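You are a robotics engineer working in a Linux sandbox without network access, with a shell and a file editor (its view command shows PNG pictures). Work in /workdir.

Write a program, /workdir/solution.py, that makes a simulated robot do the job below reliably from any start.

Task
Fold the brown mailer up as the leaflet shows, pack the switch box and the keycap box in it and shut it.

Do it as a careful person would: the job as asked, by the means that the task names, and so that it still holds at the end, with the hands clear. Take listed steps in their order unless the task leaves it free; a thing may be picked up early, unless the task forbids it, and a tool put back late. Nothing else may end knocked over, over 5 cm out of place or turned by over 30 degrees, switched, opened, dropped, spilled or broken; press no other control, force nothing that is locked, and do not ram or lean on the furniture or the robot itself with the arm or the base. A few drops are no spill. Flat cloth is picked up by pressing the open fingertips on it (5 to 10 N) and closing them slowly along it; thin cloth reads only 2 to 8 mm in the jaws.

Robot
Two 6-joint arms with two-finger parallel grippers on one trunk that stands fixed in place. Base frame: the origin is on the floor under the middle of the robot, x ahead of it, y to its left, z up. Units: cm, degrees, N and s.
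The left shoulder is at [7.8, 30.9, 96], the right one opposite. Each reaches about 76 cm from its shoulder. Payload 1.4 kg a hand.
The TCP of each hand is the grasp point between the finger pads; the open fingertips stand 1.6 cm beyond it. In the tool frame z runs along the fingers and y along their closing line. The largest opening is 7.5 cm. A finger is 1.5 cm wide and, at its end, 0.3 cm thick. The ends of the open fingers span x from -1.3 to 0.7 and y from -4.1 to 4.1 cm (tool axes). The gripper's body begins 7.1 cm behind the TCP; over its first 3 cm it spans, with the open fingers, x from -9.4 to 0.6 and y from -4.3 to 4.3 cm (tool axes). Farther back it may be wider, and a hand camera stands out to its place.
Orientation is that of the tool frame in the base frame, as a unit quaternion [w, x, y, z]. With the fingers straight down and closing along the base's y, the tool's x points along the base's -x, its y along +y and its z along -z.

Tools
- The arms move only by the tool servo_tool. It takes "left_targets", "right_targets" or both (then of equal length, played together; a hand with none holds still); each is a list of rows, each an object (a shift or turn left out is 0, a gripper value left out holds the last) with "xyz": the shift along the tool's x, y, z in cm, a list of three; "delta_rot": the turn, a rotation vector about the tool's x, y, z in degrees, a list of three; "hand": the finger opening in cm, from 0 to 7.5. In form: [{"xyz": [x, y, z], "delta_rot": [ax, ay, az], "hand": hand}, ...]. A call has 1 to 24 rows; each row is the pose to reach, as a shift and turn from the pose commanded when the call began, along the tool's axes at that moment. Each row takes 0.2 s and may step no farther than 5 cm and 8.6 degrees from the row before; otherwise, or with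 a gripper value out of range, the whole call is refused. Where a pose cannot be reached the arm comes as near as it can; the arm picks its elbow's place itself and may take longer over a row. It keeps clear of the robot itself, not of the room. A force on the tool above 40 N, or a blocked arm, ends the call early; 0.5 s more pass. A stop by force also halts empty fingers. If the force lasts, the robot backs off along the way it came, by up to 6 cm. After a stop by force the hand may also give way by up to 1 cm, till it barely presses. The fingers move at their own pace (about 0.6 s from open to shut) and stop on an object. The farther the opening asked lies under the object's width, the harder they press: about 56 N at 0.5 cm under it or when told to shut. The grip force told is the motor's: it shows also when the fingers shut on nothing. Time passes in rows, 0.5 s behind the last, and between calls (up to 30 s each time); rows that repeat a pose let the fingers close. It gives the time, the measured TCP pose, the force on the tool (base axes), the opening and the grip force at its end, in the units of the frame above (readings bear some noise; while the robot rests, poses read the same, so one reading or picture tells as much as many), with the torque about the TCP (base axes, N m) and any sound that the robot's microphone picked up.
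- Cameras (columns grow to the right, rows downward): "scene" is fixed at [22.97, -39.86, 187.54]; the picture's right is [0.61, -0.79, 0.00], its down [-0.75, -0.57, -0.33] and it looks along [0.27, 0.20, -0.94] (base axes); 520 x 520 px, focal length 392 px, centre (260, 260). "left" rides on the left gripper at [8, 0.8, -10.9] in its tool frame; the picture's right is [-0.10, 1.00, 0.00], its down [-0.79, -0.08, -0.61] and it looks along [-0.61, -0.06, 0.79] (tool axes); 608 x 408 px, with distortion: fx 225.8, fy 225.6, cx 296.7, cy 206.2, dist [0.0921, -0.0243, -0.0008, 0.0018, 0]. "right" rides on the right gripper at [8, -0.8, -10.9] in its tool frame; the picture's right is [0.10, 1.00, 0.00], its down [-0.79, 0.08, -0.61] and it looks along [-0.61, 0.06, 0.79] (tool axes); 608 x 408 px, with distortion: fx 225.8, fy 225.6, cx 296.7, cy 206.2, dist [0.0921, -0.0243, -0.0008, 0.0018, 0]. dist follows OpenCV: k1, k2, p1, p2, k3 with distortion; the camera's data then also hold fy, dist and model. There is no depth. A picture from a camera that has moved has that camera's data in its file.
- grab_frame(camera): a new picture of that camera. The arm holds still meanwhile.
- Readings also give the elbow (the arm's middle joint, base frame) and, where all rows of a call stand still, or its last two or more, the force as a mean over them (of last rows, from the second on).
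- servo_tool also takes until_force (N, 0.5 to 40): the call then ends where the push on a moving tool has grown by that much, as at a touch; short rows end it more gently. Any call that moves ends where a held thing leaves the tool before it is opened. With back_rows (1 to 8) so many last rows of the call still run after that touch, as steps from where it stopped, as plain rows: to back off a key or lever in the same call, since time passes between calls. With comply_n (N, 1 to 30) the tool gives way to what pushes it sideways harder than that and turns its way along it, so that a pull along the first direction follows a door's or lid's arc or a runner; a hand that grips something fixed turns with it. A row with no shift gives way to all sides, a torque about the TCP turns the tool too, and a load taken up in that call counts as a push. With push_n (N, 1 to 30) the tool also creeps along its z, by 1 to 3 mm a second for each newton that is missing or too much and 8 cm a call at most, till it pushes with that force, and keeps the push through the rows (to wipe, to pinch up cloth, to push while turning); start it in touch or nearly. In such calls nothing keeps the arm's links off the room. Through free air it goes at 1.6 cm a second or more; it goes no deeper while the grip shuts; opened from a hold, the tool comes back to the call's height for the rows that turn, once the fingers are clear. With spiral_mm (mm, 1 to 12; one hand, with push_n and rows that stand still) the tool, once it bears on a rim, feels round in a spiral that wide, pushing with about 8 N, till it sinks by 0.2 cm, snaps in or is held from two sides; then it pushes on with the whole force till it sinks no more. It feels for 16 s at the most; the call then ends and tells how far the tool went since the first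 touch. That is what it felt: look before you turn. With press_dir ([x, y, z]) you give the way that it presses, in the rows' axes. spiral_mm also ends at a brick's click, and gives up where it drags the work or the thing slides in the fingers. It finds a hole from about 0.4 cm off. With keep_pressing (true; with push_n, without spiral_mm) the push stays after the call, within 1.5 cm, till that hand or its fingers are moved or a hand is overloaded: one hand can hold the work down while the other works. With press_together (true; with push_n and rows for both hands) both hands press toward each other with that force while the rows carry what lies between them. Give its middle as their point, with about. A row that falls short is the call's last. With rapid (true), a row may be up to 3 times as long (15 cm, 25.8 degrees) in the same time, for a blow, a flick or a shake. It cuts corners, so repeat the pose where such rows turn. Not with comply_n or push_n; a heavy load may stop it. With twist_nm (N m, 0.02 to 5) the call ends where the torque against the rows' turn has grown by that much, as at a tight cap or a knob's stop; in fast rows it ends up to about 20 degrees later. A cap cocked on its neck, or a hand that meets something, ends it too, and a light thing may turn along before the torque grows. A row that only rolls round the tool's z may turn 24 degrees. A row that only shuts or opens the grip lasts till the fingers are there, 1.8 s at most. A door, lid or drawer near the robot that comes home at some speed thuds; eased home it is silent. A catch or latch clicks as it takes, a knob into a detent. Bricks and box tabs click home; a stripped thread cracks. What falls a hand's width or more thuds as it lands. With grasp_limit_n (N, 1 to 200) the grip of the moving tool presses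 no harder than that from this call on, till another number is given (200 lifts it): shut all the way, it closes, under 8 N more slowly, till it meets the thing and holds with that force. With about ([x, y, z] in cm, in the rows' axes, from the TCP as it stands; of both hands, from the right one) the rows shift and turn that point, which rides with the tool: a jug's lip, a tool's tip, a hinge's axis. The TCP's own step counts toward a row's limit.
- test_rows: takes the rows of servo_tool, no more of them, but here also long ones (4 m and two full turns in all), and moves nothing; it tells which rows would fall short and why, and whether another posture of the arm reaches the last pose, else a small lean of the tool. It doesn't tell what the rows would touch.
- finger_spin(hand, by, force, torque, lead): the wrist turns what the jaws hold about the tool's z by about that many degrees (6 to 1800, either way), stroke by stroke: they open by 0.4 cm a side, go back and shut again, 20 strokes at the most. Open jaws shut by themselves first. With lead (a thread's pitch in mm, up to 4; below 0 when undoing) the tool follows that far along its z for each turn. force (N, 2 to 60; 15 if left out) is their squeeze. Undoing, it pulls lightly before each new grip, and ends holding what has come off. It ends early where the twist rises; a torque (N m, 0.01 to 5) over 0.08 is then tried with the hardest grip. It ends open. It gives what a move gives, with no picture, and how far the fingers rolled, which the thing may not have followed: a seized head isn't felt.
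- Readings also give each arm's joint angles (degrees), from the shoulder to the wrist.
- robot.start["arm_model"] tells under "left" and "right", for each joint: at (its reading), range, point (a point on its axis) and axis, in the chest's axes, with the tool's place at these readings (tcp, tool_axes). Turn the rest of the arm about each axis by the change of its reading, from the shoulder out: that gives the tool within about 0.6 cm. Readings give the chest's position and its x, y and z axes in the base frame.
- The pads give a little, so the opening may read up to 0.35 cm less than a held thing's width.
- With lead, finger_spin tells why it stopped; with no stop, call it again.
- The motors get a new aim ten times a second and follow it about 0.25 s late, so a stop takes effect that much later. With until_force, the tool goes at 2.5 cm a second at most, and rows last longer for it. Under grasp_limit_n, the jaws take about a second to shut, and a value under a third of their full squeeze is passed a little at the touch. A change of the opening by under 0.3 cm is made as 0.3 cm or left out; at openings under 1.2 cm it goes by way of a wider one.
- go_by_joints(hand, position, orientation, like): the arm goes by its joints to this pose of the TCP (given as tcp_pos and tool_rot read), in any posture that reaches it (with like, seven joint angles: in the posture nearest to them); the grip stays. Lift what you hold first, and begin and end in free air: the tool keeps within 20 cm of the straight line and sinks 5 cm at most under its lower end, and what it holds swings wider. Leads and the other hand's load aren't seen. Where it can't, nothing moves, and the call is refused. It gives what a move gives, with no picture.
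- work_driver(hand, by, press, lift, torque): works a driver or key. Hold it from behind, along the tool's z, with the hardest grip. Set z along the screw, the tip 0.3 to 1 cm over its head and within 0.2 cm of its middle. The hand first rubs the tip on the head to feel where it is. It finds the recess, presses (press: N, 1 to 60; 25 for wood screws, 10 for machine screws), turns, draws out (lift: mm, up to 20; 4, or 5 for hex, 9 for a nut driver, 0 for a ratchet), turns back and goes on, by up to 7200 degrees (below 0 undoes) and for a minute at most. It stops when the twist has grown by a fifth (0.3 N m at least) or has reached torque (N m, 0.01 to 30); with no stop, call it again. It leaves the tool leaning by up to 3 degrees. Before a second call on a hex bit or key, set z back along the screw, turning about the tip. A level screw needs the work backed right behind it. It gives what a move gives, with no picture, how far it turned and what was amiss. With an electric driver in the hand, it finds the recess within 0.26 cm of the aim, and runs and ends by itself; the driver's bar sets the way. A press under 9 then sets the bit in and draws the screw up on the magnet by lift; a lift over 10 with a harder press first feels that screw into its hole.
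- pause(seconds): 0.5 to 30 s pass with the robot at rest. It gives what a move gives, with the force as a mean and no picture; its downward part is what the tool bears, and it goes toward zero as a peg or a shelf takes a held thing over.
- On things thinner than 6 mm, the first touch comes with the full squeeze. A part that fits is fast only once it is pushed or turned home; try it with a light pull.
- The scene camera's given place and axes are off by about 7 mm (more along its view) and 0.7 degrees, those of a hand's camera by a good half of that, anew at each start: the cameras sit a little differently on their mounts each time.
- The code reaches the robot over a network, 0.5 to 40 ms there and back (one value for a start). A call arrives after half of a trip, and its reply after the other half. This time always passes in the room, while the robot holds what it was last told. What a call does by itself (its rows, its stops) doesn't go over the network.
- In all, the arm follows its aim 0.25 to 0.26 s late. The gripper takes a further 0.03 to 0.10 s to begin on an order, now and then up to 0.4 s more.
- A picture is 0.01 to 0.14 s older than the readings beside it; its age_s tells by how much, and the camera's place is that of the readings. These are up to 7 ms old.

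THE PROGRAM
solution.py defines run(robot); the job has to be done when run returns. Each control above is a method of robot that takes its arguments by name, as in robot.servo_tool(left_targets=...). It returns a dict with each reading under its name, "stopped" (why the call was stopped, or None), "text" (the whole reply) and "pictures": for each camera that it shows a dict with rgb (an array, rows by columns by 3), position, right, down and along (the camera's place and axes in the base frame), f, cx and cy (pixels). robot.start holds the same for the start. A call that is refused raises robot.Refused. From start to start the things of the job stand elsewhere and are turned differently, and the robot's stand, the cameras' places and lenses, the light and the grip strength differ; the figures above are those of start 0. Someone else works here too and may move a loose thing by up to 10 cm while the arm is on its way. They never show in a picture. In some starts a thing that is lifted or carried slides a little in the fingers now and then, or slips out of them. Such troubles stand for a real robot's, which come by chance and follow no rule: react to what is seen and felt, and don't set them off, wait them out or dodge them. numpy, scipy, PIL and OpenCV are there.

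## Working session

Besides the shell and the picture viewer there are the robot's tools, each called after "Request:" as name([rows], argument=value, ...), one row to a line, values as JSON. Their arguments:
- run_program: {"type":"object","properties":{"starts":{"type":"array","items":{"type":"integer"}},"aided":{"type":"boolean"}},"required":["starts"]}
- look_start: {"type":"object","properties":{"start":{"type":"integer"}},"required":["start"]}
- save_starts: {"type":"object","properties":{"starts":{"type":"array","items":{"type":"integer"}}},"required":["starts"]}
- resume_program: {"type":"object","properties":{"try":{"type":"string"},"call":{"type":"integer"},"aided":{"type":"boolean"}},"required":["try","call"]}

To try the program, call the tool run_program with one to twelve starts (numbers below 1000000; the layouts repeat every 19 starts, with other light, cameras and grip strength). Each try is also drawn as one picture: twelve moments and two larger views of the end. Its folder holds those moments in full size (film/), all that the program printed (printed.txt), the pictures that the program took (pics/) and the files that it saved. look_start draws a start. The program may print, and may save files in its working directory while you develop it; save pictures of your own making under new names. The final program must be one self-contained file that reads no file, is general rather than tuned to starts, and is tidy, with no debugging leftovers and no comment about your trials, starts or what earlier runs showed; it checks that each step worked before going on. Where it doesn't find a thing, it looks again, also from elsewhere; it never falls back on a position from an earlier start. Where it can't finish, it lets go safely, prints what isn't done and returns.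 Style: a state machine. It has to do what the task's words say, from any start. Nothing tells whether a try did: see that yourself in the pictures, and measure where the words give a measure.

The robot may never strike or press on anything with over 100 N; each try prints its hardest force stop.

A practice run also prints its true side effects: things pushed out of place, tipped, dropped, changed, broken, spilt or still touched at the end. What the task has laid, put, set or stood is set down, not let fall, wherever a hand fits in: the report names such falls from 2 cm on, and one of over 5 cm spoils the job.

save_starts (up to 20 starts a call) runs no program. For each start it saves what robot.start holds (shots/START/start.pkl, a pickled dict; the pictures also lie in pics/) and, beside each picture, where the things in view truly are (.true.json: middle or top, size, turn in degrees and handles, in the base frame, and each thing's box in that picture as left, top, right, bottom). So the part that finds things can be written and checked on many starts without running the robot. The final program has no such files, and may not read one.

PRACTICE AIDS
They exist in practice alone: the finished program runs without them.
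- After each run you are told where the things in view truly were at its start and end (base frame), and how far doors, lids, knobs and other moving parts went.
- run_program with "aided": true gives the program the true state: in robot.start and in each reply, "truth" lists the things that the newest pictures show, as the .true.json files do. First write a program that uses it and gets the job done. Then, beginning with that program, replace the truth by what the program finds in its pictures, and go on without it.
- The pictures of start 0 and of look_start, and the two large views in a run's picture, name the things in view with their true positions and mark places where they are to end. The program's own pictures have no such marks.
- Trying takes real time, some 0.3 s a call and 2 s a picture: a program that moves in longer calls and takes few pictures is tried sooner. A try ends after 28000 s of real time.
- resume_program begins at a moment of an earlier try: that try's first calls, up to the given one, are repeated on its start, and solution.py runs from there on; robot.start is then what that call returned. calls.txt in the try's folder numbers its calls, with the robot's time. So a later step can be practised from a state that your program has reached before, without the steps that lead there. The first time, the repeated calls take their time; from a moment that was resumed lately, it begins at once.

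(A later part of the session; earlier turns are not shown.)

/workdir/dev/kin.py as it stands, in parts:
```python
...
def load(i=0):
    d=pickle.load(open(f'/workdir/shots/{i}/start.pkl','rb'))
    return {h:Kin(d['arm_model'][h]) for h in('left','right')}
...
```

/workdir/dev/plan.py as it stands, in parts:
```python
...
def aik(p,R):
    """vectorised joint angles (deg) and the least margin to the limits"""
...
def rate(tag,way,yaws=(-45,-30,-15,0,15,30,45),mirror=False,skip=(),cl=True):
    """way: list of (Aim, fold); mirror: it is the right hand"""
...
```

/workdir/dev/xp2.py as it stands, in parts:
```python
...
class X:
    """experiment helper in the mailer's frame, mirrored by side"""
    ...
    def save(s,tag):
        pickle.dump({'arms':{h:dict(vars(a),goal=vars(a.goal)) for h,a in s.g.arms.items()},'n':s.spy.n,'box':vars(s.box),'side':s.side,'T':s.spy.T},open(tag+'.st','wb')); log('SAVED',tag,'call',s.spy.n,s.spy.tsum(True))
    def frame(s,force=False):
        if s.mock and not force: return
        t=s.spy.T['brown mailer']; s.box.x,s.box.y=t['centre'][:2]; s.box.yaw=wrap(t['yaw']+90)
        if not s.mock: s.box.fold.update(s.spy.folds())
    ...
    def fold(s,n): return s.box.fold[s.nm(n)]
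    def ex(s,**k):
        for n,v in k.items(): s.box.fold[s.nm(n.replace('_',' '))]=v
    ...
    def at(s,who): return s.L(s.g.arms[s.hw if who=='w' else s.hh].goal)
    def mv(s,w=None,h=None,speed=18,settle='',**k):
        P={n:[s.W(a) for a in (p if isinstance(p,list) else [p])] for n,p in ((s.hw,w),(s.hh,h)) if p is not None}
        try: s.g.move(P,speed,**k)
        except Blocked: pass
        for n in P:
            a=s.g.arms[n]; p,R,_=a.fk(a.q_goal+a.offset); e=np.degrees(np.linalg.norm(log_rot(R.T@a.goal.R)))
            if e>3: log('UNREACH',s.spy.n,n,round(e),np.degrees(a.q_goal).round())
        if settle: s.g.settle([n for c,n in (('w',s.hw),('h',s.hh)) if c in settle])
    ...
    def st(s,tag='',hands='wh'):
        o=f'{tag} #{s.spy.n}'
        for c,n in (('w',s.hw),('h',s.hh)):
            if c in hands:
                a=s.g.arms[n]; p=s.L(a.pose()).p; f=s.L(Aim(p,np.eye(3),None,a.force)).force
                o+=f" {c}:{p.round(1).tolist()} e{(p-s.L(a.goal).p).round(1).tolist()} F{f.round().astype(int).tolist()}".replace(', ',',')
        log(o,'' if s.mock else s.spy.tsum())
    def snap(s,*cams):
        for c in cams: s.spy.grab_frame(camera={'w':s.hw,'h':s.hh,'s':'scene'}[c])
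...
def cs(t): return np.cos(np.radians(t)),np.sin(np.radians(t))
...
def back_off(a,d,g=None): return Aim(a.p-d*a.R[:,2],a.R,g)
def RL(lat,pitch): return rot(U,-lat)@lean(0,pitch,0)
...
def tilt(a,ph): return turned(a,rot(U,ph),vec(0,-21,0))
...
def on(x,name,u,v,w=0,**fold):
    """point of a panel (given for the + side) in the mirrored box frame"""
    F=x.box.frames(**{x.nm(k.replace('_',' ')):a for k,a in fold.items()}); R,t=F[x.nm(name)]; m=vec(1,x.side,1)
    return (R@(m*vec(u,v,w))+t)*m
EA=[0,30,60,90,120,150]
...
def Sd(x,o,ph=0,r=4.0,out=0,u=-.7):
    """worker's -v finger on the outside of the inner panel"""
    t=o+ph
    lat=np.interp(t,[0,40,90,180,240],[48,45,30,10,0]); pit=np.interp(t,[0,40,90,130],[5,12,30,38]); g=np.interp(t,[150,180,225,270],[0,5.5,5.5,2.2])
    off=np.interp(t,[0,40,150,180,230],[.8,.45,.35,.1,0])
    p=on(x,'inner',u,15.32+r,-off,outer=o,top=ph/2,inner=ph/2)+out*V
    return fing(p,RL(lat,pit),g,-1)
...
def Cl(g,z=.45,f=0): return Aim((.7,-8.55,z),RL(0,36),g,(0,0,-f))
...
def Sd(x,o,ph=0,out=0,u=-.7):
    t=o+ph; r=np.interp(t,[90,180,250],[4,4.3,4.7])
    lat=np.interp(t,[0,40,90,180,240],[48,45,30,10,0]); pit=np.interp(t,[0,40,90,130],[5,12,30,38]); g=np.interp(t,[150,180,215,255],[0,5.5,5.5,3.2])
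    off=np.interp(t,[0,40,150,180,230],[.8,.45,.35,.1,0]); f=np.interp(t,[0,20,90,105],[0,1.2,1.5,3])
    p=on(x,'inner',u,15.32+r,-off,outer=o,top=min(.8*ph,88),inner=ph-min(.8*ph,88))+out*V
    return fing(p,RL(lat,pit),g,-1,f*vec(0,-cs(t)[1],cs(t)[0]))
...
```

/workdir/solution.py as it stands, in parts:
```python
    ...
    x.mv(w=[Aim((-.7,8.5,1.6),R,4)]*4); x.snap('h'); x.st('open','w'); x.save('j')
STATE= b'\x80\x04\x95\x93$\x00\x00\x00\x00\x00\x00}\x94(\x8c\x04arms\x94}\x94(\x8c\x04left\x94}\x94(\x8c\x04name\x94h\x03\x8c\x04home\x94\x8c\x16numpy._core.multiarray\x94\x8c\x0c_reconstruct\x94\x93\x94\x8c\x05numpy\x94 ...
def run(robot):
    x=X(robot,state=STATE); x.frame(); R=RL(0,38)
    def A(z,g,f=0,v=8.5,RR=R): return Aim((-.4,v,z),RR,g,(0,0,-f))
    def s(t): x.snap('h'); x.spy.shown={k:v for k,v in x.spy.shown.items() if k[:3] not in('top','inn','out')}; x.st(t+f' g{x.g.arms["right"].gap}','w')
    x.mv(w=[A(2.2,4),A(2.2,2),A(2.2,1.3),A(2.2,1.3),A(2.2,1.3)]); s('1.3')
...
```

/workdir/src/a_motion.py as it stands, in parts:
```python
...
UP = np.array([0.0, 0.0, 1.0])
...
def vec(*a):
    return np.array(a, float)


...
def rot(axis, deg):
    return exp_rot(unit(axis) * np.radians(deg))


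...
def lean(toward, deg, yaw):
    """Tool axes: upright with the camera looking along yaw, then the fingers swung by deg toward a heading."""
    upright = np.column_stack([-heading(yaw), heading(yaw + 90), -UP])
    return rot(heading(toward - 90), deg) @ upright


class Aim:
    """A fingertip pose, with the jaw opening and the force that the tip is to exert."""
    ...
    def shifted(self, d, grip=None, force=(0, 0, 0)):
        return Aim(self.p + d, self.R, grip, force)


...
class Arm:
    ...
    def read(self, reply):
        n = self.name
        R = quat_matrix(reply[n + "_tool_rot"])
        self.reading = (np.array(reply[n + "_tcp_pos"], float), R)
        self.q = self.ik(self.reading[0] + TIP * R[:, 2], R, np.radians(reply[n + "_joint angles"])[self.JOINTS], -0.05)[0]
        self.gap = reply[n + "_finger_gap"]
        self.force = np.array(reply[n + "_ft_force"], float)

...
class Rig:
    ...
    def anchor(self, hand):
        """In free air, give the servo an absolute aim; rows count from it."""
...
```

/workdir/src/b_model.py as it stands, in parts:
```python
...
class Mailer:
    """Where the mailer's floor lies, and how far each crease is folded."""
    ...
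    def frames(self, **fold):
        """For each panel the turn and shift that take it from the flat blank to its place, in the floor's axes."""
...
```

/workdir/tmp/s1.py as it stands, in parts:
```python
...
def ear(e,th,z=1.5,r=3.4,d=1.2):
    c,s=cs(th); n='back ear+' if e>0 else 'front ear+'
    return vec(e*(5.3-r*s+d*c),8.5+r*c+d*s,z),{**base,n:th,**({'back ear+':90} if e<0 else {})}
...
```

Request:
resume_program(try="043_start18", call=225, aided=true)

```text
start 18: the program ran to its end; ended at 665 s after 14 calls; force stops 0; side effects: mailer is still touched; mailer left front ear is still touched; mailer left back ear is still touched; mailer flap is still touched; picture: runs/044_start18/film.png
truly, at the start (base frame, cm): brown mailer middle [46.7, -5.1, 74.1], turned -65.0 degrees; switch box middle [43.2, 23.0, 74.8], turned 169.0 degrees; brown mailer inside top [47.1, -4.9, 74.3], turned -65.0 degrees; keycap box middle [44.4, -28.8, 74.8], turned -149.0 degrees; screen spray middle [44.0, 45.6, 79.5], turned -90.0 degrees; air blower middle [43.5, 52.3, 79.8], turned -90.0 degrees; red lens brush middle [43.0, 58.8, 78.8], turned -90.0 degrees; putty pot middle [52.5, 48.3, 76.9], turned -90.0 degrees; folded teal t-shirt middle [56.4, -52.6, 76.9], turned -89.0 degrees; lens fluid bottle middle [53.0, 55.3, 77.4], turned -90.0 degrees; folded black t-shirt middle [58.1, -52.1, 74.9], turned -91.0 degrees; cleaning caddy middle [53.3, 52.8, 75.2], turned -90.0 degrees; brown mailer left inner wall middle [39.2, 11.3, 74.1], turned to -0.0 degrees (shut 90.0, open 0.0); brown mailer left wall top middle [40.5, 8.5, 74.1], turned to -0.0 degrees (shut 90.0, open 0.0); brown mailer right front ear middle [44.1, -18.2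, 74.1], turned to -0.0 degrees (shut 90.0, open 0.0)
truly, at the end (base frame, cm): brown mailer middle [45.0, 0.1, 74.2], turned -96.0 degrees; switch box middle [38.0, 25.3, 74.8], turned 146.0 degrees; brown mailer inside top [45.4, 0.1, 74.3], turned -96.0 degrees; keycap box middle [43.8, -29.1, 74.8], turned -144.0 degrees; brown mailer left front ear middle [42.7, 8.8, 77.1], turned to 93.0 degrees (shut 90.0, open 0.0); brown mailer left back ear middle [48.9, 8.2, 77.0], turned to 92.6 degrees (shut 90.0, open 0.0); brown mailer left outer wall middle [46.2, 11.8, 74.2], turned to 0.8 degrees (shut 90.0, open 0.0); brown mailer left wall top middle [46.6, 15.0, 74.2], turned to 0.8 degrees (shut 90.0, open 0.0); brown mailer right wall top middle [44.1, -8.3, 80.0], turned to 80.3 degrees (shut 90.0, open 0.0); brown mailer lid middle [51.6, -0.6, 84.8], turned to -10.9 degrees (shut 90.0, open 0.0); brown mailer right inner wall middle [44.2, -8.0, 77.3], turned to 98.9 degrees (shut 90.0, open 0.0); brown mailer front wall middle [39.6, 0.7, 77.0], turned to 84.2 degrees (shut 90.0, open 0.0); brown mailer right outer wall middle [44.1, -8.7, 77.1], turned to 89.5 degrees (shut 90.0, open 0.0); brown mailer right front ear middle [40.9, -8.0, 77.1], turned to 89.4 degrees (shut 90.0, open 0.0); brown mailer back wall middle [50.3, -0.4, 77.1], turned to 87.1 degrees (shut 90.0, open 0.0); brown mailer right lid wing middle [50.6, -10.3, 84.8], turned to 0.9 degrees (shut 90.0, open 0.0)
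truly, parts that move: brown mailer left inner wall turns from 90 (shut) to 0 (open) degrees: -0 at the start, -0 to 0.6 on the way, 0.6 at the end; brown mailer left wall top turns from 90 (shut) to 0 (open) degrees: -0 at the start, -0 to 0.8 on the way, 0.8 at the end; brown mailer right front ear turns from 90 (shut) to 0 (open) degrees: -0 at the start, -0 to 89.8 on the way, 89.4 at the end; brown mailer right inner wall turns from 90 (shut) to 0 (open) degrees: 9 at the start, 9 to 110.5 on the way, 98.9 at the end; brown mailer left front ear turns from 90 (shut) to 0 (open) degrees: 93.3 at the start, 93 to 93.5 on the way, 93 at the end; brown mailer left back ear turns from 90 (shut) to 0 (open) degrees: 92.6 at the start, 92.6 to 92.7 on the way, 92.6 at the end; brown mailer left outer wall turns from 90 (shut) to 0 (open) degrees: 0.9 at the start, 0.8 to 0.9 on the way, 0.8 at the end; brown mailer right lid wing turns from 90 (shut) to 0 (open) degrees: 0.9 at the start, 0.9 to 0.9 on the way, 0.9 at the end
```

```bash
cd /workdir; dev/see 2 2 30 1.3
```

```text
1.3 g1.35 #227 w:[-0.2,8.2,2.3] e[0.2,-0.3,0.1] F[0,-1,0] M44.9,0.2,0.2 -6 B=87 be+=93 be-=90 T=2 F=84 fe+=93 fe-=90 i-=103 L=9 o-=90 t-=71
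down g1.35 #229 w:[-0.1,8.3,1.8] e[0.3,-0.2,1.0] F[-3,2,9] M44.9,0.2,0.1 -6 i-=103 o-=89 t-=71
  call 230 ['stopped in row 1 (right hand): the held thing left the tool; the commanded pose is now the measured one']
1.0 g0.92 #231 w:[0.0,8.4,1.5] e[0.0,0.0,0.0] F[0,0,0] M45.0,0.2,0.1 -6 i-=102 o-=90 t-=78
  call 232 ['heard: click']
down g0.92 #233 w:[-0.5,8.3,0.4] e[-0.1,-0.2,-0.1] F[2,0,6] M44.9,0.1,0.1 -7 i-=100 o-=90 t-=81
open g4.03 #235 w:[-0.5,8.9,1.0] e[-0.1,0.4,-0.2] F[0,0,-3] M44.9,0.2,0.2 -7 i-=99 o-=90 t-=80
  call 238 ['right hand out of reach, approached as far as the arm can: row 3 (row 3: the arm would meet the other arm; short by 0.4 cm and 2.0 degrees)']
```

View /workdir/tmp/a.png

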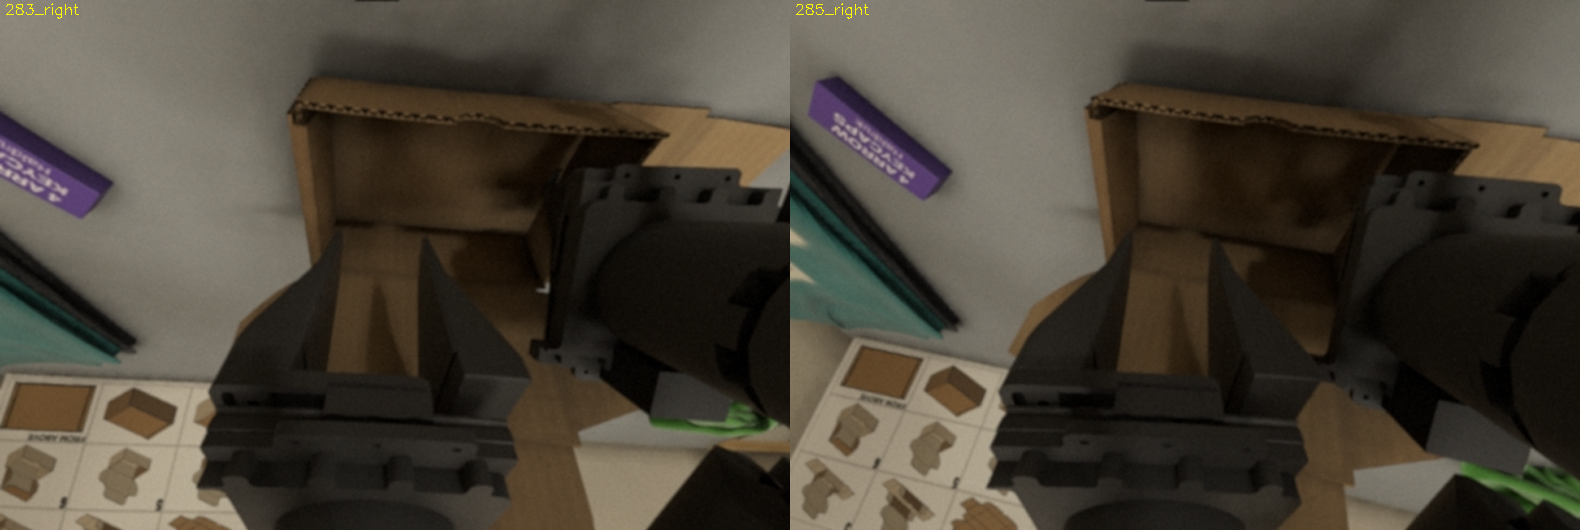

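```bash
cd /workdir; cat >> dev/xp2.py <<'E'
def latch(x):
    R=RL(0,38)
    def A(z,g,f=0): return Aim((-.4,8.5,z),R,g,(0,0,-f))
    for g in (1.0,1.05,.9,1.1):
        x.mv(w=[A(1.9,2.2)]*2+[A(1.9,g)]*5); c='click' in x.g.reply['text']; x.st(f'sq {x.g.arms[x.hw].gap}','w')
        if not c: x.mv(w=A(.5,None,6),speed=2); c='click' in x.g.reply['text']; x.st('drag','w')
        x.mv(w=[A(1.,2.5)]*3); x.snap('h')
        if c: break
    x.st('latched','w')
def side_wall(x,PH,ph=8):
    x.mv(h=tilt(PH,ph),speed=5,settle='h'); x.st('tilted','h')
    a=Aim((0,23.5,1.3),RL(48,5),0)
    x.mv(w=[Aim((0,26,14),RL(48,5),0),a.shifted(2*UP)],settle='w'); x.mv(w=[a,a.shifted(-4.3*V)],speed=4); x.snap('w'); x.st('under')
    x.mv(h=PH,speed=4,settle='h'); x.st('lowered'); x.frame()
    for os in ((15,30,45),(60,75,90)):
        x.ex(outer=os[-1]); x.mv(w=[Sd(x,o) for o in os],speed=5); x.st(f'o{os[-1]}','w')
    x.save('i')
    for ps in ((20,40,60),(75,90),(105,120),(137,),(147,157)):
        x.ex(top=ps[-1]/2,inner=ps[-1]/2); x.mv(w=[Sd(x,90,p) for p in ps],speed=4); x.snap('h'); x.st(f'p{ps[-1]}','w')
    latch(x); x.save('j')
E
cat > dev/h2.py <<'E'
def run(robot):
    x=X(robot,state=STATE); x.frame(); latch(x); x.side=1; x.frame()
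    PH=Cl(0,z=1.,f=2); x.mv(h=[PH]*5); x.st('pinched','h')
    w=x.at('w'); x.mv(w=[w.shifted(0*UP,3.5)]*3+[back_off(w,8,3.5),Aim((-2,20,16),RL(40,20),0)]); x.st('let go'); x.g.anchor('left'); x.frame(); x.save('h')
    side_wall(x,PH)
E
dev/mk h2 runs/043_start18/j.st
```

```text
CLOSE 226 {rf:fe-: 0.5, rf:o-: 0.4, rf:t-: 0.4, rf:i-: 0.4}|sq 1.0 #226|CLOSE 227 {rB:F: 0.6, rf:F: 0.6, rB:fe-: 0.7}|drag #227|CLOSE 230 {rf:fe-: 0.6}|sq 1.05 #230|CLOSE 231 {rB:F: 0.6, rf:F: 0.6, rB:fe-: 0.7}|drag #231|CLOSE 234 {rf:fe-: 0.5}|sq 0.9 #234|CLOSE 235 {rB:F: 0.6, rf:F: 0.6, rB:fe-: 0.7}|drag #235|CLOSE 238 {rf:fe-: 0.6}|sq 1.1 #238|CLOSE 239 {rB:F: 0.6, rf:F: 0.6, rB:fe-: 0.7}|drag #239|latched #241|CLOSE 242 {rf:fe-: 0.5, rf:be-: 0.9, rB:w-: 0.9}|pinched #242|CLOSE 243 {lB:fe+: 0.8}|let go #243|CLOSE 244 {rB:L: 0.7, rf:L: 0.9, rB:T: 0.9, rf:w-: 0.8}|tilted #247|under #253|CLOSE 254 {rf:be-: 0.9, rf:o-: 0.7}|lowered #257|o45 #258|o90 #259|p60 #261|p90 #263|p120 #265|p137 #267|CLOSE 268 {lf:F: 0.9}|p157 #269|CLOSE 270 {lf:fe+: 0.6, lf:o+: 0.5, lf:t+: 0.5, lf:i+: 0.4}|sq 1.0 #270|CLOSE 271 {lB:F: 0.6, lf:F: 0.6, lB:fe+: 0.7, lB:o+: 0.9}|drag #271|CLOSE 274 {lf:fe+: 0.7, lf:o+: 0.5, lf:t+: 0.5}|sq 1.05 #274|CLOSE 275 {lB:F: 0.6, lf:F: 0.6, lB:fe+: 0.7, lB:o+: 0.9}|drag #275|CLOSE 278 {lf:fe+: 0.6, lf:o+: 0.4, lf:t+: 0.4}|sq 0.9 #278|CLOSE 279 {lB:F: 0.6, lf:F: 0.6, lB:fe+: 0.7, lB:o+: 0.9}|drag #279|CLOSE 282 {lf:fe+: 0.7, lf:o+: 0.5, lf:t+: 0.5}|sq 1.1 #282|CLOSE 283 {lB:F: 0.6, lf:F: 0.6, lB:fe+: 0.7, lB:o+: 0.9}|drag #283|latched #285|
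```

Request:
resume_program(try="043_start18", call=225, aided=true)

```text
start 18: the program ran to its end; ended at 699 s after 39 calls; force stops 0; side effects: mailer right side is still touched; mailer right inner is still touched; picture: runs/045_start18/film.png
truly, at the start (base frame, cm): brown mailer middle [46.7, -5.1, 74.1], turned -65.0 degrees; switch box middle [43.2, 23.0, 74.8], turned 169.0 degrees; brown mailer inside top [47.1, -4.9, 74.3], turned -65.0 degrees; keycap box middle [44.4, -28.8, 74.8], turned -149.0 degrees; screen spray middle [44.0, 45.6, 79.5], turned -90.0 degrees; air blower middle [43.5, 52.3, 79.8], turned -90.0 degrees; red lens brush middle [43.0, 58.8, 78.8], turned -90.0 degrees; putty pot middle [52.5, 48.3, 76.9], turned -90.0 degrees; folded teal t-shirt middle [56.4, -52.6, 76.9], turned -89.0 degrees; lens fluid bottle middle [53.0, 55.3, 77.4], turned -90.0 degrees; folded black t-shirt middle [58.1, -52.1, 74.9], turned -91.0 degrees; cleaning caddy middle [53.3, 52.8, 75.2], turned -90.0 degrees; brown mailer left inner wall middle [39.2, 11.3, 74.1], turned to -0.0 degrees (shut 90.0, open 0.0); brown mailer left wall top middle [40.5, 8.5, 74.1], turned to -0.0 degrees (shut 90.0, open 0.0); brown mailer right front ear middle [44.1, -18.2, 74.1], turned to -0.0 degrees (shut 90.0, open 0.0)
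truly, at the end (base frame, cm): brown mailer middle [46.6, -0.8, 74.3], turned -95.0 degrees; switch box middle [38.0, 25.3, 74.8], turned 146.0 degrees; brown mailer inside top [47.0, -0.9, 74.4], turned -95.0 degrees; keycap box middle [43.8, -29.1, 74.8], turned -144.0 degrees; brown mailer left outer wall middle [47.3, 8.0, 77.1], turned to 89.5 degrees (shut 90.0, open 0.0); brown mailer right outer wall middle [45.8, -9.6, 77.3], turned to 90.0 degrees (shut 90.0, open 0.0); brown mailer left inner wall middle [47.2, 7.3, 77.2], turned to 96.0 degrees (shut 90.0, open 0.0); brown mailer right front ear middle [42.9, -9.0, 77.2], turned to 89.5 degrees (shut 90.0, open 0.0); brown mailer left front ear middle [44.3, 7.9, 77.0], turned to 89.4 degrees (shut 90.0, open 0.0); brown mailer left wall top middle [47.3, 7.7, 80.0], turned to 83.2 degrees (shut 90.0, open 0.0); brown mailer right wall top middle [45.9, -9.2, 80.2], turned to 80.3 degrees (shut 90.0, open 0.0); brown mailer left back ear middle [50.2, 7.4, 77.0], turned to 89.4 degrees (shut 90.0, open 0.0); brown mailer front wall middle [41.3, -0.4, 77.1], turned to 88.3 degrees (shut 90.0, open 0.0); brown mailer left lid wing middle [52.0, 8.7, 84.9], turned to 0.2 degrees (shut 90.0, open 0.0); brown mailer right lid wing middle [50.4, -10.9, 85.2], turned to 0.8 degrees (shut 90.0, open 0.0); brown mailer back wall middle [51.8, -1.2, 77.2], turned to 88.5 degrees (shut 90.0, open 0.0)
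truly, parts that move: brown mailer left inner wall turns from 90 (shut) to 0 (open) degrees: -0 at the start, -0 to 108.8 on the way, 96 at the end; brown mailer left wall top turns from 90 (shut) to 0 (open) degrees: -0 at the start, -0 to 86.4 on the way, 83.2 at the end; brown mailer right front ear turns from 90 (shut) to 0 (open) degrees: -0 at the start, -0 to 89.8 on the way, 89.5 at the end; brown mailer right outer wall turns from 90 (shut) to 0 (open) degrees: 88.1 at the start, 88.1 to 90.4 on the way, 90 at the end; brown mailer right inner wall turns from 90 (shut) to 0 (open) degrees: 89.9 at the start, 89.9 to 110 on the way, 100.2 at the end; brown mailer right wall top turns from 90 (shut) to 0 (open) degrees: 67.7 at the start, 67.7 to 81.3 on the way, 80.3 at the end; brown mailer left front ear turns from 90 (shut) to 0 (open) degrees: 93.2 at the start, 79.4 to 93.3 on the way, 89.4 at the end; brown mailer left back ear turns from 90 (shut) to 0 (open) degrees: 92.6 at the start, 79.2 to 92.7 on the way, 89.4 at the end
```

```bash
cd /workdir; dev/see 2 2 50 1.3
```

```text
  call 226 ['stopped in row 4 (right hand): the held thing left the tool; the commanded pose is now the measured one']
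sq 0.92 #226 w:[-0.3,8.4,1.9] e[0.0,0.0,0.0] F[0,0,0] M44.9,0.2,0.1 -6 B=87 be+=93 be-=89 T=2 F=84 fe+=93 fe-=90 i-=110 L=9 o-=90 t-=70
  call 227 ['heard: click']
drag #227 w:[-0.7,8.5,0.4] e[-0.3,-0.0,-0.1] F[1,-2,5] M44.9,0.1,0.2 -7 i-=99 t-=81
latched #229 w:[-0.4,9.0,0.7] e[-0.0,0.5,-0.3] F[1,-2,-2] M44.9,0.2,0.2 -7
pinched #230 h:[0.2,-8.8,0.7] e[-0.5,-0.2,-0.3] F[-6,-3,3] M45.2,-0.1,0.3 -5 t1
let go #231 w:[-1.8,20.0,16.9] e[0.2,0.0,0.9] F[-7,-4,-1] h:[0.3,-8.8,0.7] e[-0.4,-0.3,-0.3] F[-5,-4,3] M45.4,-0.1,0.3 -5 t1 be+=79 fe+=80
SAVED h call 231 M45.4,-0.1,0.3 -5 t1 B=87 be+=79 be-=89 T=2 F=86 fe+=80 fe-=90 i-=100 L=9 o-=90 t-=80
tilted #234 h:[0.8,-8.8,2.8] e[0.1,0.0,0.1] F[-2,-2,-1] M46.5,-0.7,3.4 -4 t8
under #240 w:[0.9,19.3,2.2] e[0.9,0.1,0.9] F[5,3,-2] h:[0.8,-8.8,2.9] e[0.1,0.1,0.2] F[1,-1,-3] M46.6,-0.6,3.5 -4 t8
lowered #244 w:[1.1,19.3,2.2] e[1.1,0.1,0.9] F[4,3,-2] h:[0.4,-8.8,0.8] e[-0.3,-0.2,-0.2] F[1,0,-1] M46.3,-0.6,0.2 -4 t1 i+=6 o+=12 t+=7
o45 #245 w:[0.2,16.4,8.6] e[0.9,-0.2,1.6] F[4,3,-1] M46.3,-0.7,0.3 -5 t1 fe+=82 i+=8 o+=43 t+=9
o90 #246 w:[-0.1,9.0,12.2] e[0.6,-0.4,1.8] F[7,1,-3] M46.4,-0.7,0.3 -5 t1 fe+=89 o+=84
SAVED i call 246 M46.4,-0.7,0.3 -5 t1 B=88 be+=79 be-=89 T=2 F=87 fe+=89 fe-=90 i+=7 i-=100 L=9 o+=84 o-=90 t+=8 t-=80
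p60 #248 w:[-0.4,6.9,9.2] e[0.3,-0.1,1.1] F[-2,3,2] M46.4,-0.8,0.3 -5 t1 be+=90 i+=13 o+=90 t+=35
p90 #250 w:[-0.3,8.0,6.9] e[0.4,-0.5,0.9] F[-4,3,2] M46.5,-0.8,0.3 -5 t1 i+=12 o+=85 t+=74
p120 #252 w:[-0.1,8.5,5.5] e[0.6,-0.0,1.3] F[-5,2,5] M46.7,-0.9,0.3 -5 t1 be+=88 i+=23 o+=80 t+=86
p137 #254 w:[0.0,8.5,4.8] e[0.7,0.2,1.7] F[-9,3,7] M46.8,-0.8,0.3 -5 t1 i+=57 t+=66
p157 #256 w:[1.0,8.0,3.2] e[1.7,-0.0,1.9] F[0,-1,4] M46.7,-0.7,0.3 -5 t1 i+=65 o+=87 t+=77
sq 1.39 #257 w:[1.1,8.2,3.6] e[1.5,-0.3,1.7] F[0,1,-2] M46.7,-0.9,0.5 -6 t1 i+=94 o+=90
drag #258 w:[1.1,8.0,3.0] e[1.5,-0.5,2.5] F[-3,2,15] M46.8,-1.2,0.3 -6 t1 be+=90 i+=99 t+=73
  call 261 ['stopped in row 5 (left hand): the held thing left the tool; the commanded pose is now the measured one']
sq 0.99 #261 w:[0.6,8.5,3.3] e[0.0,0.0,0.0] F[0,1,0] M46.8,-0.8,0.5 -6 i+=109 t+=70
  call 262 ['heard: click']
drag #262 w:[-0.2,8.4,0.6] e[0.2,-0.1,0.1] F[3,0,8] M46.6,-0.8,0.3 -5 t1 i+=96 t+=84
latched #264 w:[-0.3,8.6,0.9] e[0.1,0.1,-0.1] F[0,1,-2] M46.6,-0.8,0.3 -5 t1
SAVED j call 264 M46.6,-0.8,0.3 -5 t1 B=88 be+=89 be-=89 T=2 F=88 fe+=89 fe-=90 i+=96 i-=100 L=8 o+=90 o-=90 t+=83 t-=80
```

```bash
cd /workdir; cat >> dev/xp2.py <<'E'
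def fresh(x,who):
    n=x.hw if who=='w' else x.hh; x.g.arms[n].anchored=False; x.g.anchor(n)
def Wn(x,w,a=5.5,r=3.8,L=8,f=None):
    lat,pit=np.interp(w,EA,(50,50,50,48,35,15)),np.interp(w,EA,(5,8,12,25,42,50)); f=np.interp(w,[0,20,120],[0,2,5]) if f is None else f
    return Aim(on(x,'wing',11+a,7.75+r,-.55,wing=w,lid=L),RL(lat,pit),0,-f*vec(cs(w)[0],cs(w)[1],0))
def wing(x,top=120):
    a=Wn(x,-20); x.mv(w=[Aim((2,22,17),a.R,0),back_off(a,5,0)],settle='w'); x.mv(w=a,speed=8); x.st('at wing','w')
    for es in ((0,15,30),(45,60),(75,90),(105,top)):
        x.ex(wing=es[-1]); x.mv(w=[Wn(x,e) for e in es],speed=4); x.snap('h'); x.st(f'w{es[-1]}','w')
    x.ex(wing=60); x.mv(w=[Wn(x,e,f=0) for e in (100,80,60,45)],speed=8); x.mv(w=back_off(Wn(x,45,f=0),6)); x.snap('h'); x.st('off','w')
def Wl(g,z=1.,f=2,u=-1.2): return Aim((u,-8.5,z),RL(0,42),g,(0,0,-f))
def hold_wall(x):
    a=Wl(3.5,1.5,0); x.mv(h=[back_off(a,13,3.5),back_off(a,8,3.5)],settle='h'); x.mv(h=[a,Wl(3.5,1,0)],speed=8); x.mv(h=[Wl(0)]*4); x.st('holding','h')
def let_go(x,who):
    a=x.at(who); x.mv(**{who:[a.shifted(0*UP,3.5)]*3+[back_off(a,10,3.5)]}); fresh(x,who)
def Fp(x,T,g,L=8,p=60,f=0):
    return Aim(on(x,'flap',20.93+2.3,4.3,.15,flap=T,lid=L),rot(V,-T-L+2)@lean(-90,p,-90),g,(f,0,0))
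def flap(x,top=120):
    L=x.fold('lid'); a=Fp(x,0,4,L); x.mv(w=[back_off(a,14,4),back_off(a,7,4)],settle='w'); x.mv(w=a,speed=8); x.mv(w=[Fp(x,0,0,L)]*4); x.st('flap pinched','w')
    for ts in ((15,30),(45,60),(75,90),(105,top)):
        x.ex(flap=ts[-1]); x.mv(w=[Fp(x,t,0,f=min(t/30,3)) for t in ts],speed=4); x.snap('h'); x.st(f'T{ts[-1]}','w')
    x.ex(flap=65); x.mv(w=[Fp(x,t,0) for t in (100,80,65)]+[Fp(x,65,3)]*3+[back_off(Fp(x,65,3),8)],speed=8); x.snap('h'); x.st('off','w')
E
cat > dev/h3.py <<'E'
def run(robot):
    x=X(robot,state=STATE); x.ex(lid=8,back=88,front=88); x.frame(); let_go(x,'w'); wing(x); x.save('k')
    x.mv(w=Aim((-6,16,16),RL(20,35),0)); x.side=-1; x.frame(); hold_wall(x); let_go(x,'w'); x.frame(); wing(x); x.save('l'); x.frame(); flap(x); x.save('m')
E
dev/mk h3 runs/045_start18/j.st
```

```text
CLOSE 265 {lf:F: 0.6, lf:i+: 0.5}|at wing #271|w30 #273|w60 #275|w90 #277|w120 #279|CLOSE 280 {lf:w+: 0.6}|off #282|CLOSE 288 {lf:F: 0.3, lB:w+: 0.4, lf:w+: 0.5, lf:i+: 0.4}|CLOSE 289 {lf:fe+: 0.4, lf:o+: 0.4, lf:t+: 0.3}|holding #289|CLOSE 290 {rf:F: 0.9}|at wing #296|w30 #298|w60 #300|w90 #302|w120 #304|CLOSE 305 {rf:w-: 0.6}|off #307|CLOSE 313 {rf:T: 0.5}|flap pinched #313|T30 #315|T60 #317|CLOSE 318 {lB:T: 0.3, r:ik: -9.4}|UNREACH 318 right 9 [  23.   36.  144.  -85.   54. -102.]|T90 #319|CLOSE 320 {r:ik: -29.1, lf:T: 0.5, rf:w-: 0.4}|UNREACH 320 right 29 [  18.   44.  139.  -85.   43. -116.]|T120 #321|CLOSE 322 {rf:T: 0.4}|off #323|
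```

```bash
cd /workdir; cat dev/plan.py; cat tmp/s3.py; python3 - <<'E'
import pickle,numpy as np
s=pickle.load(open('/workdir/shots/18/start.pkl','rb'))
for h in ('left','right'):
    m=s['arm_model'][h]
    for k in m: print(h,k,np.round(m[k],2).tolist() if not isinstance(m[k],str) else m[k])
E
```

```text
"""offline search of hand orientations (left hand; mirror for right)"""
import sys,pickle,numpy as np,cv2
sys.path.insert(0,'/workdir/dev')
exec(open('/workdir/src/a_motion.py').read()); exec(open('/workdir/src/b_model.py').read())
from hand import *
np.set_printoptions(suppress=True,linewidth=200,precision=2)
ST=pickle.load(open('/workdir/shots/18/start.pkl','rb')); A=Arm('left',ST)
_q=np.degrees(A.home); _P=A.points; _h=np.array([A.axes[1][1],-A.axes[1][0],0.])
_W=_P[4]+A.axes[4]*np.dot(_P[5]-_P[4],A.axes[4]); WL=A.R0.T@(_W-A.p0)
_pl=lambda p:np.array([np.dot(p-_P[0],_h),p[2]])
S0,E0,K0,W0=map(_pl,(_P[1],_P[2],_P[3],_W)); L1,L2,L3=[np.linalg.norm(v) for v in (E0-S0,K0-E0,W0-K0)]
_a=lambda v:np.degrees(np.arctan2(v[...,0],v[...,1]))
def aik(p,R):
    """vectorised joint angles (deg) and the least margin to the limits"""
    W=p+R@WL; d=W[...,:2]-_P[0][:2]; r=np.linalg.norm(d,axis=-1); h=np.concatenate([d/r[...,None],0*r[...,None]],-1); n=np.cross(UP,h); z=R[...,2]
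    q1=-np.degrees(np.arctan2(d[...,1],d[...,0]))
    zn=(z*n).sum(-1); zp=np.stack([(z*h).sum(-1),z[...,2]],-1); zp/=np.linalg.norm(zp,axis=-1)[...,None]+1e-9
    K=np.stack([r,W[...,2]],-1)-L3*zp; D=np.linalg.norm(K-S0,axis=-1)
    c=(D*D-L1*L1-L2*L2)/(2*L1*L2); e=np.degrees(np.arccos(np.clip(c,-1,1))); a1=_a(K-S0)-np.degrees(np.arctan2(L2*np.sin(np.radians(e)),L1+L2*np.cos(np.radians(e))))
    q2=_q[1]+a1-_a(E0-S0); q4=_q[2]+e-(_a(K0-E0)-_a(E0-S0)); q5=_q[3]+wrap(_a(zp)-a1-e-(_a(W0-K0)-_a(K0-E0)))
    q6=90+np.degrees(np.arcsin(zn))
    ax=np.cross(n,z); ax/=np.linalg.norm(ax,axis=-1)[...,None]
    q7=np.degrees(np.arctan2((R[...,1]*ax).sum(-1),(R[...,0]*ax).sum(-1)))
    q=np.stack([q1,q2,q4,q5,q6,q7],-1); lim=np.degrees(A.limits).copy(); lim[2]=(22,160)
    m=np.minimum(q-lim[:,0],lim[:,1]-q).min(-1); return q,np.where(c>1,-50,m)
PT={}
for n,(_,_,_,o) in PANELS.items():
    o=np.array(o,'f4'); g=np.stack(np.meshgrid(*[np.linspace(a,b,int((b-a)/.5)+2) for a,b in zip(o.min(0),o.max(0))]),-1).reshape(-1,2)
    g=g[[cv2.pointPolygonTest(o,(float(a),float(b)),True)>-.05 for a,b in g]]; PT[n]=np.c_[g,np.full(len(g),.15)]
U,V=vec(1,0,0),vec(0,1,0)
def cs(t): return np.cos(np.radians(t)),np.sin(np.radians(t))
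if __name__=='__main__':
    rs=np.random.RandomState(0); print(WL,L1,L2,L3)
    for k in range(5):
        q=A.home+rs.uniform(-.5,.5,6); p,R,_=A.fk(q); print(np.degrees(q),aik(p,R)[0]-np.degrees(q))
from scipy.ndimage import distance_transform_edt
import functools
LO=vec(-14,-11,-28); RES=.2; SH=(140,110,165)
def _field(P):
    G=np.ones(SH,bool); i=np.round((P-LO)/RES).astype(int); G[tuple(i.T)]=False
    return np.minimum(distance_transform_edt(G)*RES,4).astype('f4')
BP=np.vstack([BODY,cam(1)]); FB=_field(BP)
def _dense():
    P=[]
    for h in np.arange(0,8.01,.15):
        xl,t=np.interp(h,H,XL),np.interp(h,H,TH)
        P+=[(x,y,-h) for x in np.linspace(xl,.6,int((.6-xl)/.15)+2) for y in np.linspace(0,t,int(t/.15)+2)]
    return np.array(P)
FD=_dense()
@functools.lru_cache(None)
def FF(g): return _field(np.vstack([FD+(0,g/2,0),FD*(1,-1,1)-(0,g/2,0)]))
GRID=np.array([(t,d,y) for d in range(0,71,10) for t in (range(-180,180,15) if d else [0]) for y in range(-180,180,15)],float)
RS=np.array([lean(*g) for g in GRID])
def cloud(fold,skip=()):
    m=Mailer(0,0,0); m.fold.update(fold)
    return np.vstack([PT[n]@r.T+t for n,(r,t) in m.frames().items() if n not in skip])
def look(F,Q):
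    i=np.clip(((Q-LO)/RES+.5).astype('i4'),0,np.array(SH)-1); return F[i[...,0],i[...,1],i[...,2]].min(-1)
def clear(p,fold,Rs,g=0,skip=(),extra=None):
    """finger clearance, body clearance, body height over table"""
    X=cloud(fold,skip); X=X[X[:,2]>.3]
    if extra is not None: X=np.vstack([X,extra])
    p=np.broadcast_to(p,(len(Rs),3)); out=[]
    for k in range(0,len(Rs),200):
        r=Rs[k:k+200]; Q=np.matmul((X[None]-p[k:k+200,None]).astype('f4'),r.astype('f4'))
        out.append(np.c_[look(FF(g),Q)-.15,look(FB,Q)-.15,(r[:,2]@BP[::3].T).min(1)+p[k:k+200,2]])
    return np.vstack(out)
def reach(p,Rs,yaw,xs=(38,44),ys=(-3,3)):
    B=rot(UP,yaw); return np.min([aik(np.broadcast_to(p,(len(Rs),3))@B.T+(x,y,74),B@Rs)[1] for x in xs for y in ys],0)
def search(way,yaws=(-40,-20,0,20,40),top=3,ok=None,fmin=.4,g=0,skip=()):
    keep=np.ones(len(RS),bool) if ok is None else np.array([ok(*q,R) for q,R in zip(GRID,RS)])
    M={y:np.min([reach(p,RS,y) for p,_ in way],0) for y in yaws}
    idx=np.where(keep&(np.max(list(M.values()),0)>3))[0]
    if not len(idx): print('none'); return
    C=np.min([clear(p,f,RS[idx],g,skip) for p,f in way],0)
    for y in yaws:
        s=np.min([C[:,0]/fmin,C[:,1]/1.5,C[:,2]/2.5,M[y][idx]/10],0); s=np.minimum(s,1.3)+.02*np.minimum(C[:,1],3)-.001*GRID[idx,1]
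        print(f' yaw{y:4}',*[f"| {s[k]:.1f} {GRID[idx[k]].astype(int).tolist()} f{C[k,0]:.1f} b{C[k,1]:.1f} t{C[k,2]:.0f} j{M[y][idx[k]]:.0f}" for k in np.argsort(-s)[:top]])
def axes(z,y):
    z=unit(z); y=unit(y-np.dot(y,z)*z); return np.column_stack([np.cross(y,z),y,z])
def fing(p,R,g,side=0,f=(0,0,0)): return Aim(vec(*p)-side*g/2*R[:,1],R,g,f)
MIR=np.diag([1.,-1,1])
def rate(tag,way,yaws=(-45,-30,-15,0,15,30,45),mirror=False,skip=(),cl=True):
    """way: list of (Aim, fold); mirror: it is the right hand"""
    P=np.array([a.p for a,_ in way]); R=np.array([a.R for a,_ in way])
    if mirror: P,R=P@MIR,MIR@R@MIR
    o=[]
    for y in yaws:
        m=reach(P,R,-y if mirror else y); o.append(f'{y}:{m.min():.0f}@{m.argmin()}')
    print(tag,' '.join(o))
    if cl:
        C=np.vstack([clear(a.p,f,a.R[None],round(a.grip or 0,1),skip) for a,f in way]); print('    f',C[:,0].round(1),'b',C[:,1].round(1),'t',C[:,2].round(0))
exec(open('/workdir/dev/plan.py').read().replace("__name__=='__main__'","0"))
def reach(p,Rs,yaw,xs=(39,45),ys=(-2,2)):
    B=rot(UP,yaw); return np.min([aik(np.broadcast_to(p,(len(Rs),3))@B.T+(x,y,74),B@Rs)[1] for x in xs for y in ys],0)
Y=(-40,-20,0,20,40)
# left hand pinching the lid from above / side
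for roll in (-90,90):
  for ln in (0,20,40,60):
    for v in (4,):
        W=[]
        for b in (66,80,90,100,108):
            R=rot(V,90-b)@lean(-90,ln,roll); W.append((Aim(vec(5.15,v,.15)+rot(V,-b)@vec(17,0,0),R,0),{}))
        rate(f'roll{roll} lean{ln}',W,Y,cl=False)
print('fork with fixed pitch')
for pit in (0,15,30):
  for ln in (0,25):
    W=[(Aim(vec(5.15,4,.15)+rot(V,-b)@vec(18,0,0),rot(V,-pit)@lean(-90,ln,-90),0),{}) for b in (66,80,90,100,108)]
    rate(f'pit{pit} lean{ln}',W,Y,cl=False)
print(L1,L2,L3,WL,np.degrees(A.limits))
left at [-28.7, 6.45, 0.0, 104.68, 68.81, 90.66, -28.47]
left range [[-148.0, 173.0], [-88.0, 118.0], [0.0, 0.0], [2.0, 175.0], [-88.0, 88.0], [2.0, 178.0], [-118.0, 118.0]]
left point [[6.0, 30.0, -4.09], [7.76, 30.96, 0.0], [7.76, 30.96, 0.0], [10.36, 32.38, 26.23], [32.3, 44.4, 23.0], [35.77, 46.3, 15.6], [32.29, 44.44, 12.07]]
left axis [[0.0, 0.0, -1.0], [-0.48, 0.88, 0.0], [0.0, 0.0, 0.0], [-0.48, 0.88, 0.0], [-0.48, 0.88, 0.0], [0.88, 0.48, 0.0], [0.0, -0.01, 1.0]]Traceback (most recent call last):
  File "<stdin>", line 5, in <module>
    return _wrapfunc(a, 'round', decimals=decimals, out=out)
    return _wrapit(obj, method, *args, **kwds)
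    result = getattr(arr, method)(*args, **kwds)
numpy._core._exceptions._UFuncOutputCastingError: Cannot cast ufunc 'multiply' output from dtype('float64') to dtype('bool') with casting rule 'same_kind'
```

```bash
cd /workdir; cat > tmp/s4.py <<'E'
exec(open('/workdir/dev/plan.py').read().replace("__name__=='__main__'","0"))
def reach(p,Rs,yaw,xs=(45,48),ys=(-1,1)):
    B=rot(UP,yaw); return np.min([aik(np.broadcast_to(p,(len(Rs),3))@B.T+(x,y,74),B@Rs)[1] for x in xs for y in ys],0)
Y=(-30,-15,0,15,30); m=Mailer(0,0,0)
for roll in (-90,90):
  for ln in (0,20,40,60,75,90,105):
    W=[]
    for T in (0,30,60,90,105,120):
        f=dict(back=88,front=88,lid=4,flap=T,**{'wing+':60,'wing-':60,'outer+':90,'top+':85,'inner+':95})
        r,t=m.frames(**f)['flap']; W.append((Aim(r@vec(23.2,4.5 if ln>30 else 3,.15)+t,rot(V,-T-2)@lean(-90,ln,roll),0),f))
    rate(f'roll{roll} lean{ln}',W,Y,skip=('flap','front ear+','back ear+','front ear-','back ear-'))
E
python3 tmp/s4.py
```

```text
roll-90 lean0 -30:-159@4 -15:-161@4 0:-158@4 15:-160@4 30:-148@4
    f [2.  2.  2.  2.  1.9 1.6] b [3.8 3.8 3.8 3.8 1.9 0.3] t [26. 22. 17. 11.  6. -0.]
roll-90 lean20 -30:-160@4 -15:-160@4 0:-158@4 15:-159@4 30:-160@4
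    f [1.9 1.9 1.9 1.9 1.7 1. ] b [3.8 3.8 3.8 3.8 1.9 0. ] t [25. 22. 17. 11.  5. -1.]
roll-90 lean40 -30:-160@4 -15:-160@4 0:-158@4 15:-158@4 30:-159@4
    f [1.7 1.7 1.7 1.7 1.6 0.2] b [ 3.8  3.8  3.8  3.5  1.9 -0.2] t [21. 20. 16. 11.  6.  1.]
roll-90 lean60 -30:-160@4 -15:-159@4 0:-158@4 15:-159@4 30:-160@4
    f [ 1.5  1.5  1.5  0.6 -0.2 -0.2] b [ 3.8  3.8  3.6  1.9  1.5 -0.2] t [16. 15. 15. 11.  7.  4.]
roll-90 lean75 -30:-117@5 -15:-156@5 0:-159@5 15:-160@4 30:-158@4
    f [ 1.5  1.5  1.5  0.2 -0.2 -0.2] b [3.8 3.8 2.4 1.9 1.5 0.7] t [12. 12. 14. 11.  7.  4.]
roll-90 lean90 -30:-50@0 -15:-62@5 0:-4@5 15:-10@5 30:-20@5
    f [ 1.5  1.5  1.1  0.  -0.2 -0.2] b [3.8 2.9 2.3 2.3 2.3 2.2] t [ 9. 10. 12. 11.  8.  6.]
roll-90 lean105 -30:-50@0 -15:-50@0 0:-150@0 15:-158@0 30:-161@0
    f [ 0.6  0.6  0.3 -0.2 -0.2 -0.2] b [2.7 1.7 2.3 2.8 3.1 3.1] t [ 5.  7. 11. 11.  9.  7.]
roll90 lean0 -30:-159@4 -15:-157@4 0:-153@4 15:-147@4 30:-128@4
    f [2.  2.  2.  2.  2.  1.7] b [ 3.8  3.8  3.8  3.8  1.9 -0.2] t [26. 22. 17. 11.  5. -0.]
roll90 lean20 -30:-159@4 -15:-160@4 0:-157@4 15:-153@4 30:-148@4
    f [ 2.   2.   2.   1.2  0.4 -0.2] b [3.8 3.8 3.8 3.5 1.9 0. ] t [22. 19. 15. 11.  6.  1.]
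roll90 lean40 -30:-159@5 -15:-156@5 0:-158@4 15:-157@4 30:-153@4
    f [ 1.8  1.8  1.8  0.6 -0.2 -0.2] b [3.8 3.8 3.8 2.7 1.9 1.1] t [18. 16. 13. 11.  8.  4.]
roll90 lean60 -30:-154@5 -15:-160@5 0:-159@5 15:-159@5 30:-161@4
    f [ 1.1  1.1  1.   0.2 -0.2 -0.2] b [3.8 3.8 2.9 1.9 1.5 1.1] t [14. 12. 11. 11.  9.  5.]
roll90 lean75 -30:-50@0 -15:-157@5 0:-13@5 15:-33@0 30:-46@0
    f [ 0.   0.   0.   0.  -0.2 -0.2] b [3.7 3.1 2.3 1.9 1.7 1.8] t [11. 10. 10. 11. 10.  6.]
roll90 lean90 -30:-50@0 -15:-50@0 0:-60@0 15:-60@0 30:-60@0
    f [-0.2 -0.2 -0.2 -0.2 -0.2 -0.2] b [2.3 2.3 2.3 2.6 2.8 3. ] t [ 8.  7.  8. 11. 11.  8.]
roll90 lean105 -30:-50@0 -15:-50@0 0:-155@1 15:-161@1 30:-159@1
    f [-0.2 -0.2 -0.2 -0.2 -0.2 -0.2] b [0.5 1.  2.4 3.5 3.7 3.8] t [ 5.  6.  7. 11. 11. 10.]
```

```bash
cd /workdir; cat > tmp/s4.py <<'E'
exec(open('/workdir/dev/plan.py').read().replace("__name__=='__main__'","0"))
m=Mailer(0,0,0)
for L in (-15,):
 for x in (42,47,52):
  for roll in (-90,90):
   for ln in (0,30,45,60,75,85):
    o=[]
    for yaw in (-30,-15,0,15,30):
        B=rot(UP,yaw); ok=[]
        for T in range(0,141,5):
            l=np.interp(T,[0,40],[6,L]); r,t=m.frames(back=88,lid=l,flap=T)['flap']
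            p=B@(r@vec(23.2,4.5,.15)+t)+(x,0,74); R=B@rot(V,-T-l+2)@lean(-90,ln,roll)
            ok.append(aik(p[None],R[None])[1][0]>4)
        i=np.where(ok)[0]; o.append(f'{5*i.min():3}-{5*i.max():3}' if len(i) else '   -   ')
    print(x,roll,ln,*o,sep='  ')
E
python3 tmp/s4.py
```

```text
42  -90  0   10-100   10-105   10-105   10-105   10-100
42  -90  30   10-100    0-100    0-100    0-100    0-100
42  -90  45   15-105    0-100    0- 95    0- 95    0- 95
42  -90  60   35-105    0-100    0- 95    0- 90    0- 90
42  -90  75     -       0-105    0-100    0- 90    0- 80
42  -90  85     -        -       0-100    0- 80    0- 65
42  90  0   10-100    0-100   75-100   95-100  105-105
42  90  30   10-105    0-100    0- 95   75- 95   90- 95
42  90  45   20-110    0-105    0-100   65- 95   80- 90
42  90  60   50-115    0-110    0-105   65- 95   80- 85
42  90  75     -       0-115   45-115   75-100     -   
42  90  85     -        -      75-140   80-115     -   
47  -90  0   35-105   35-105   35-110   40-110   45-105
47  -90  30   35-105   10-105    0-100    0-100    0-105
47  -90  45   45-110    5-105    0-100    0-100    0-100
47  -90  60   80-110    0-110    0-100    0- 95    0- 95
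47  -90  75     -      10-110    0-105    0- 95    0- 90
47  -90  85     -        -       0-120    0-100    0- 80
47  90  0   35-105   20-105   60-105   90-105  105-105
47  90  30   45-110    0-105    0-100   70-100   85-100
47  90  45   55-115    0-110    0-105   60-100   80- 95
47  90  60   70-120    0-120    0-110   65-100   75- 95
47  90  75     -      50-125   35-125   70-115   80- 95
47  90  85     -        -      70-140   80-140   85-100
52  -90  0   50-110   50-110   50-110   50-110   60-110
52  -90  30   50-110   40-110   20-105    0-105    0-110
52  -90  45   55-115   40-110    0-105    0-105    0-105
52  -90  60   85-115   45-115    0-110    0-105    0-100
52  -90  75     -      50-120    0-120    0-110    0-100
52  -90  85     -        -       0-140    0-120    0-100
52  90  0   50-110   45-110   35-105   90-105  100-105
52  90  30   55-120   45-115    0-110   65-105   85-105
52  90  45   70-125   45-120    0-115   60-105   80-100
52  90  60   95-115   55-130    0-125   60-115   75-100
52  90  75     -      80-125   25-140   70-135   80-115
52  90  85     -        -      70-140   80-140   85-140
```

```bash
cd /workdir; cat >> dev/xp2.py <<'E'
def Fp(x,T,g,L=8,p=68,f=0):
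    return Aim(on(x,'flap',20.93+2.3,4.6,.15,flap=T,lid=L),rot(V,-T-L+2)@lean(-90,p,-90),g,(f,0,0))
def flap(x,top=106):
    L=x.fold('lid'); a=Fp(x,0,4,L); x.mv(w=[back_off(a,14,4),back_off(a,7,4)],settle='w'); x.mv(w=a,speed=8); x.mv(w=[Fp(x,0,0,L)]*4); x.st('flap pinched','w')
    l=lambda t: np.interp(t,[0,60],[L,-20])
    for ts in ((15,30),(45,60),(75,90),(top,)):
        x.ex(flap=ts[-1],lid=l(ts[-1])); x.mv(w=[Fp(x,t,0,l(t),f=min(t/20,4.5)) for t in ts],speed=4); x.snap('h'); x.st(f'T{ts[-1]}','w')
    x.ex(flap=55,lid=3); x.mv(w=[Fp(x,80,0,-10),Fp(x,55,0,3)]+[Fp(x,55,3,3)]*3+[back_off(Fp(x,55,3,3),8)],speed=8); x.snap('h'); x.st('off','w')
E
dev/mk h3 runs/045_start18/j.st
```

```text
CLOSE 265 {lf:F: 0.6, lf:i+: 0.5}|at wing #271|w30 #273|w60 #275|w90 #277|w120 #279|CLOSE 280 {lf:w+: 0.6}|off #282|CLOSE 288 {lf:F: 0.3, lB:w+: 0.4, lf:w+: 0.5, lf:i+: 0.4}|CLOSE 289 {lf:fe+: 0.4, lf:o+: 0.4, lf:t+: 0.3}|holding #289|CLOSE 290 {rf:F: 0.9}|at wing #296|w30 #298|w60 #300|w90 #302|w120 #304|CLOSE 305 {rf:w-: 0.6}|off #307|CLOSE 313 {rf:T: 0.8}|flap pinched #313|T30 #315|T60 #317|CLOSE 318 {rf:w-: 0.8}|T90 #319|CLOSE 320 {rf:w-: 0.4}|T106 #321|CLOSE 322 {lB:w+: 0.5, lf:w+: 0.5, rf:L: 0.4, rf:T: 0.4}|off #323|
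```

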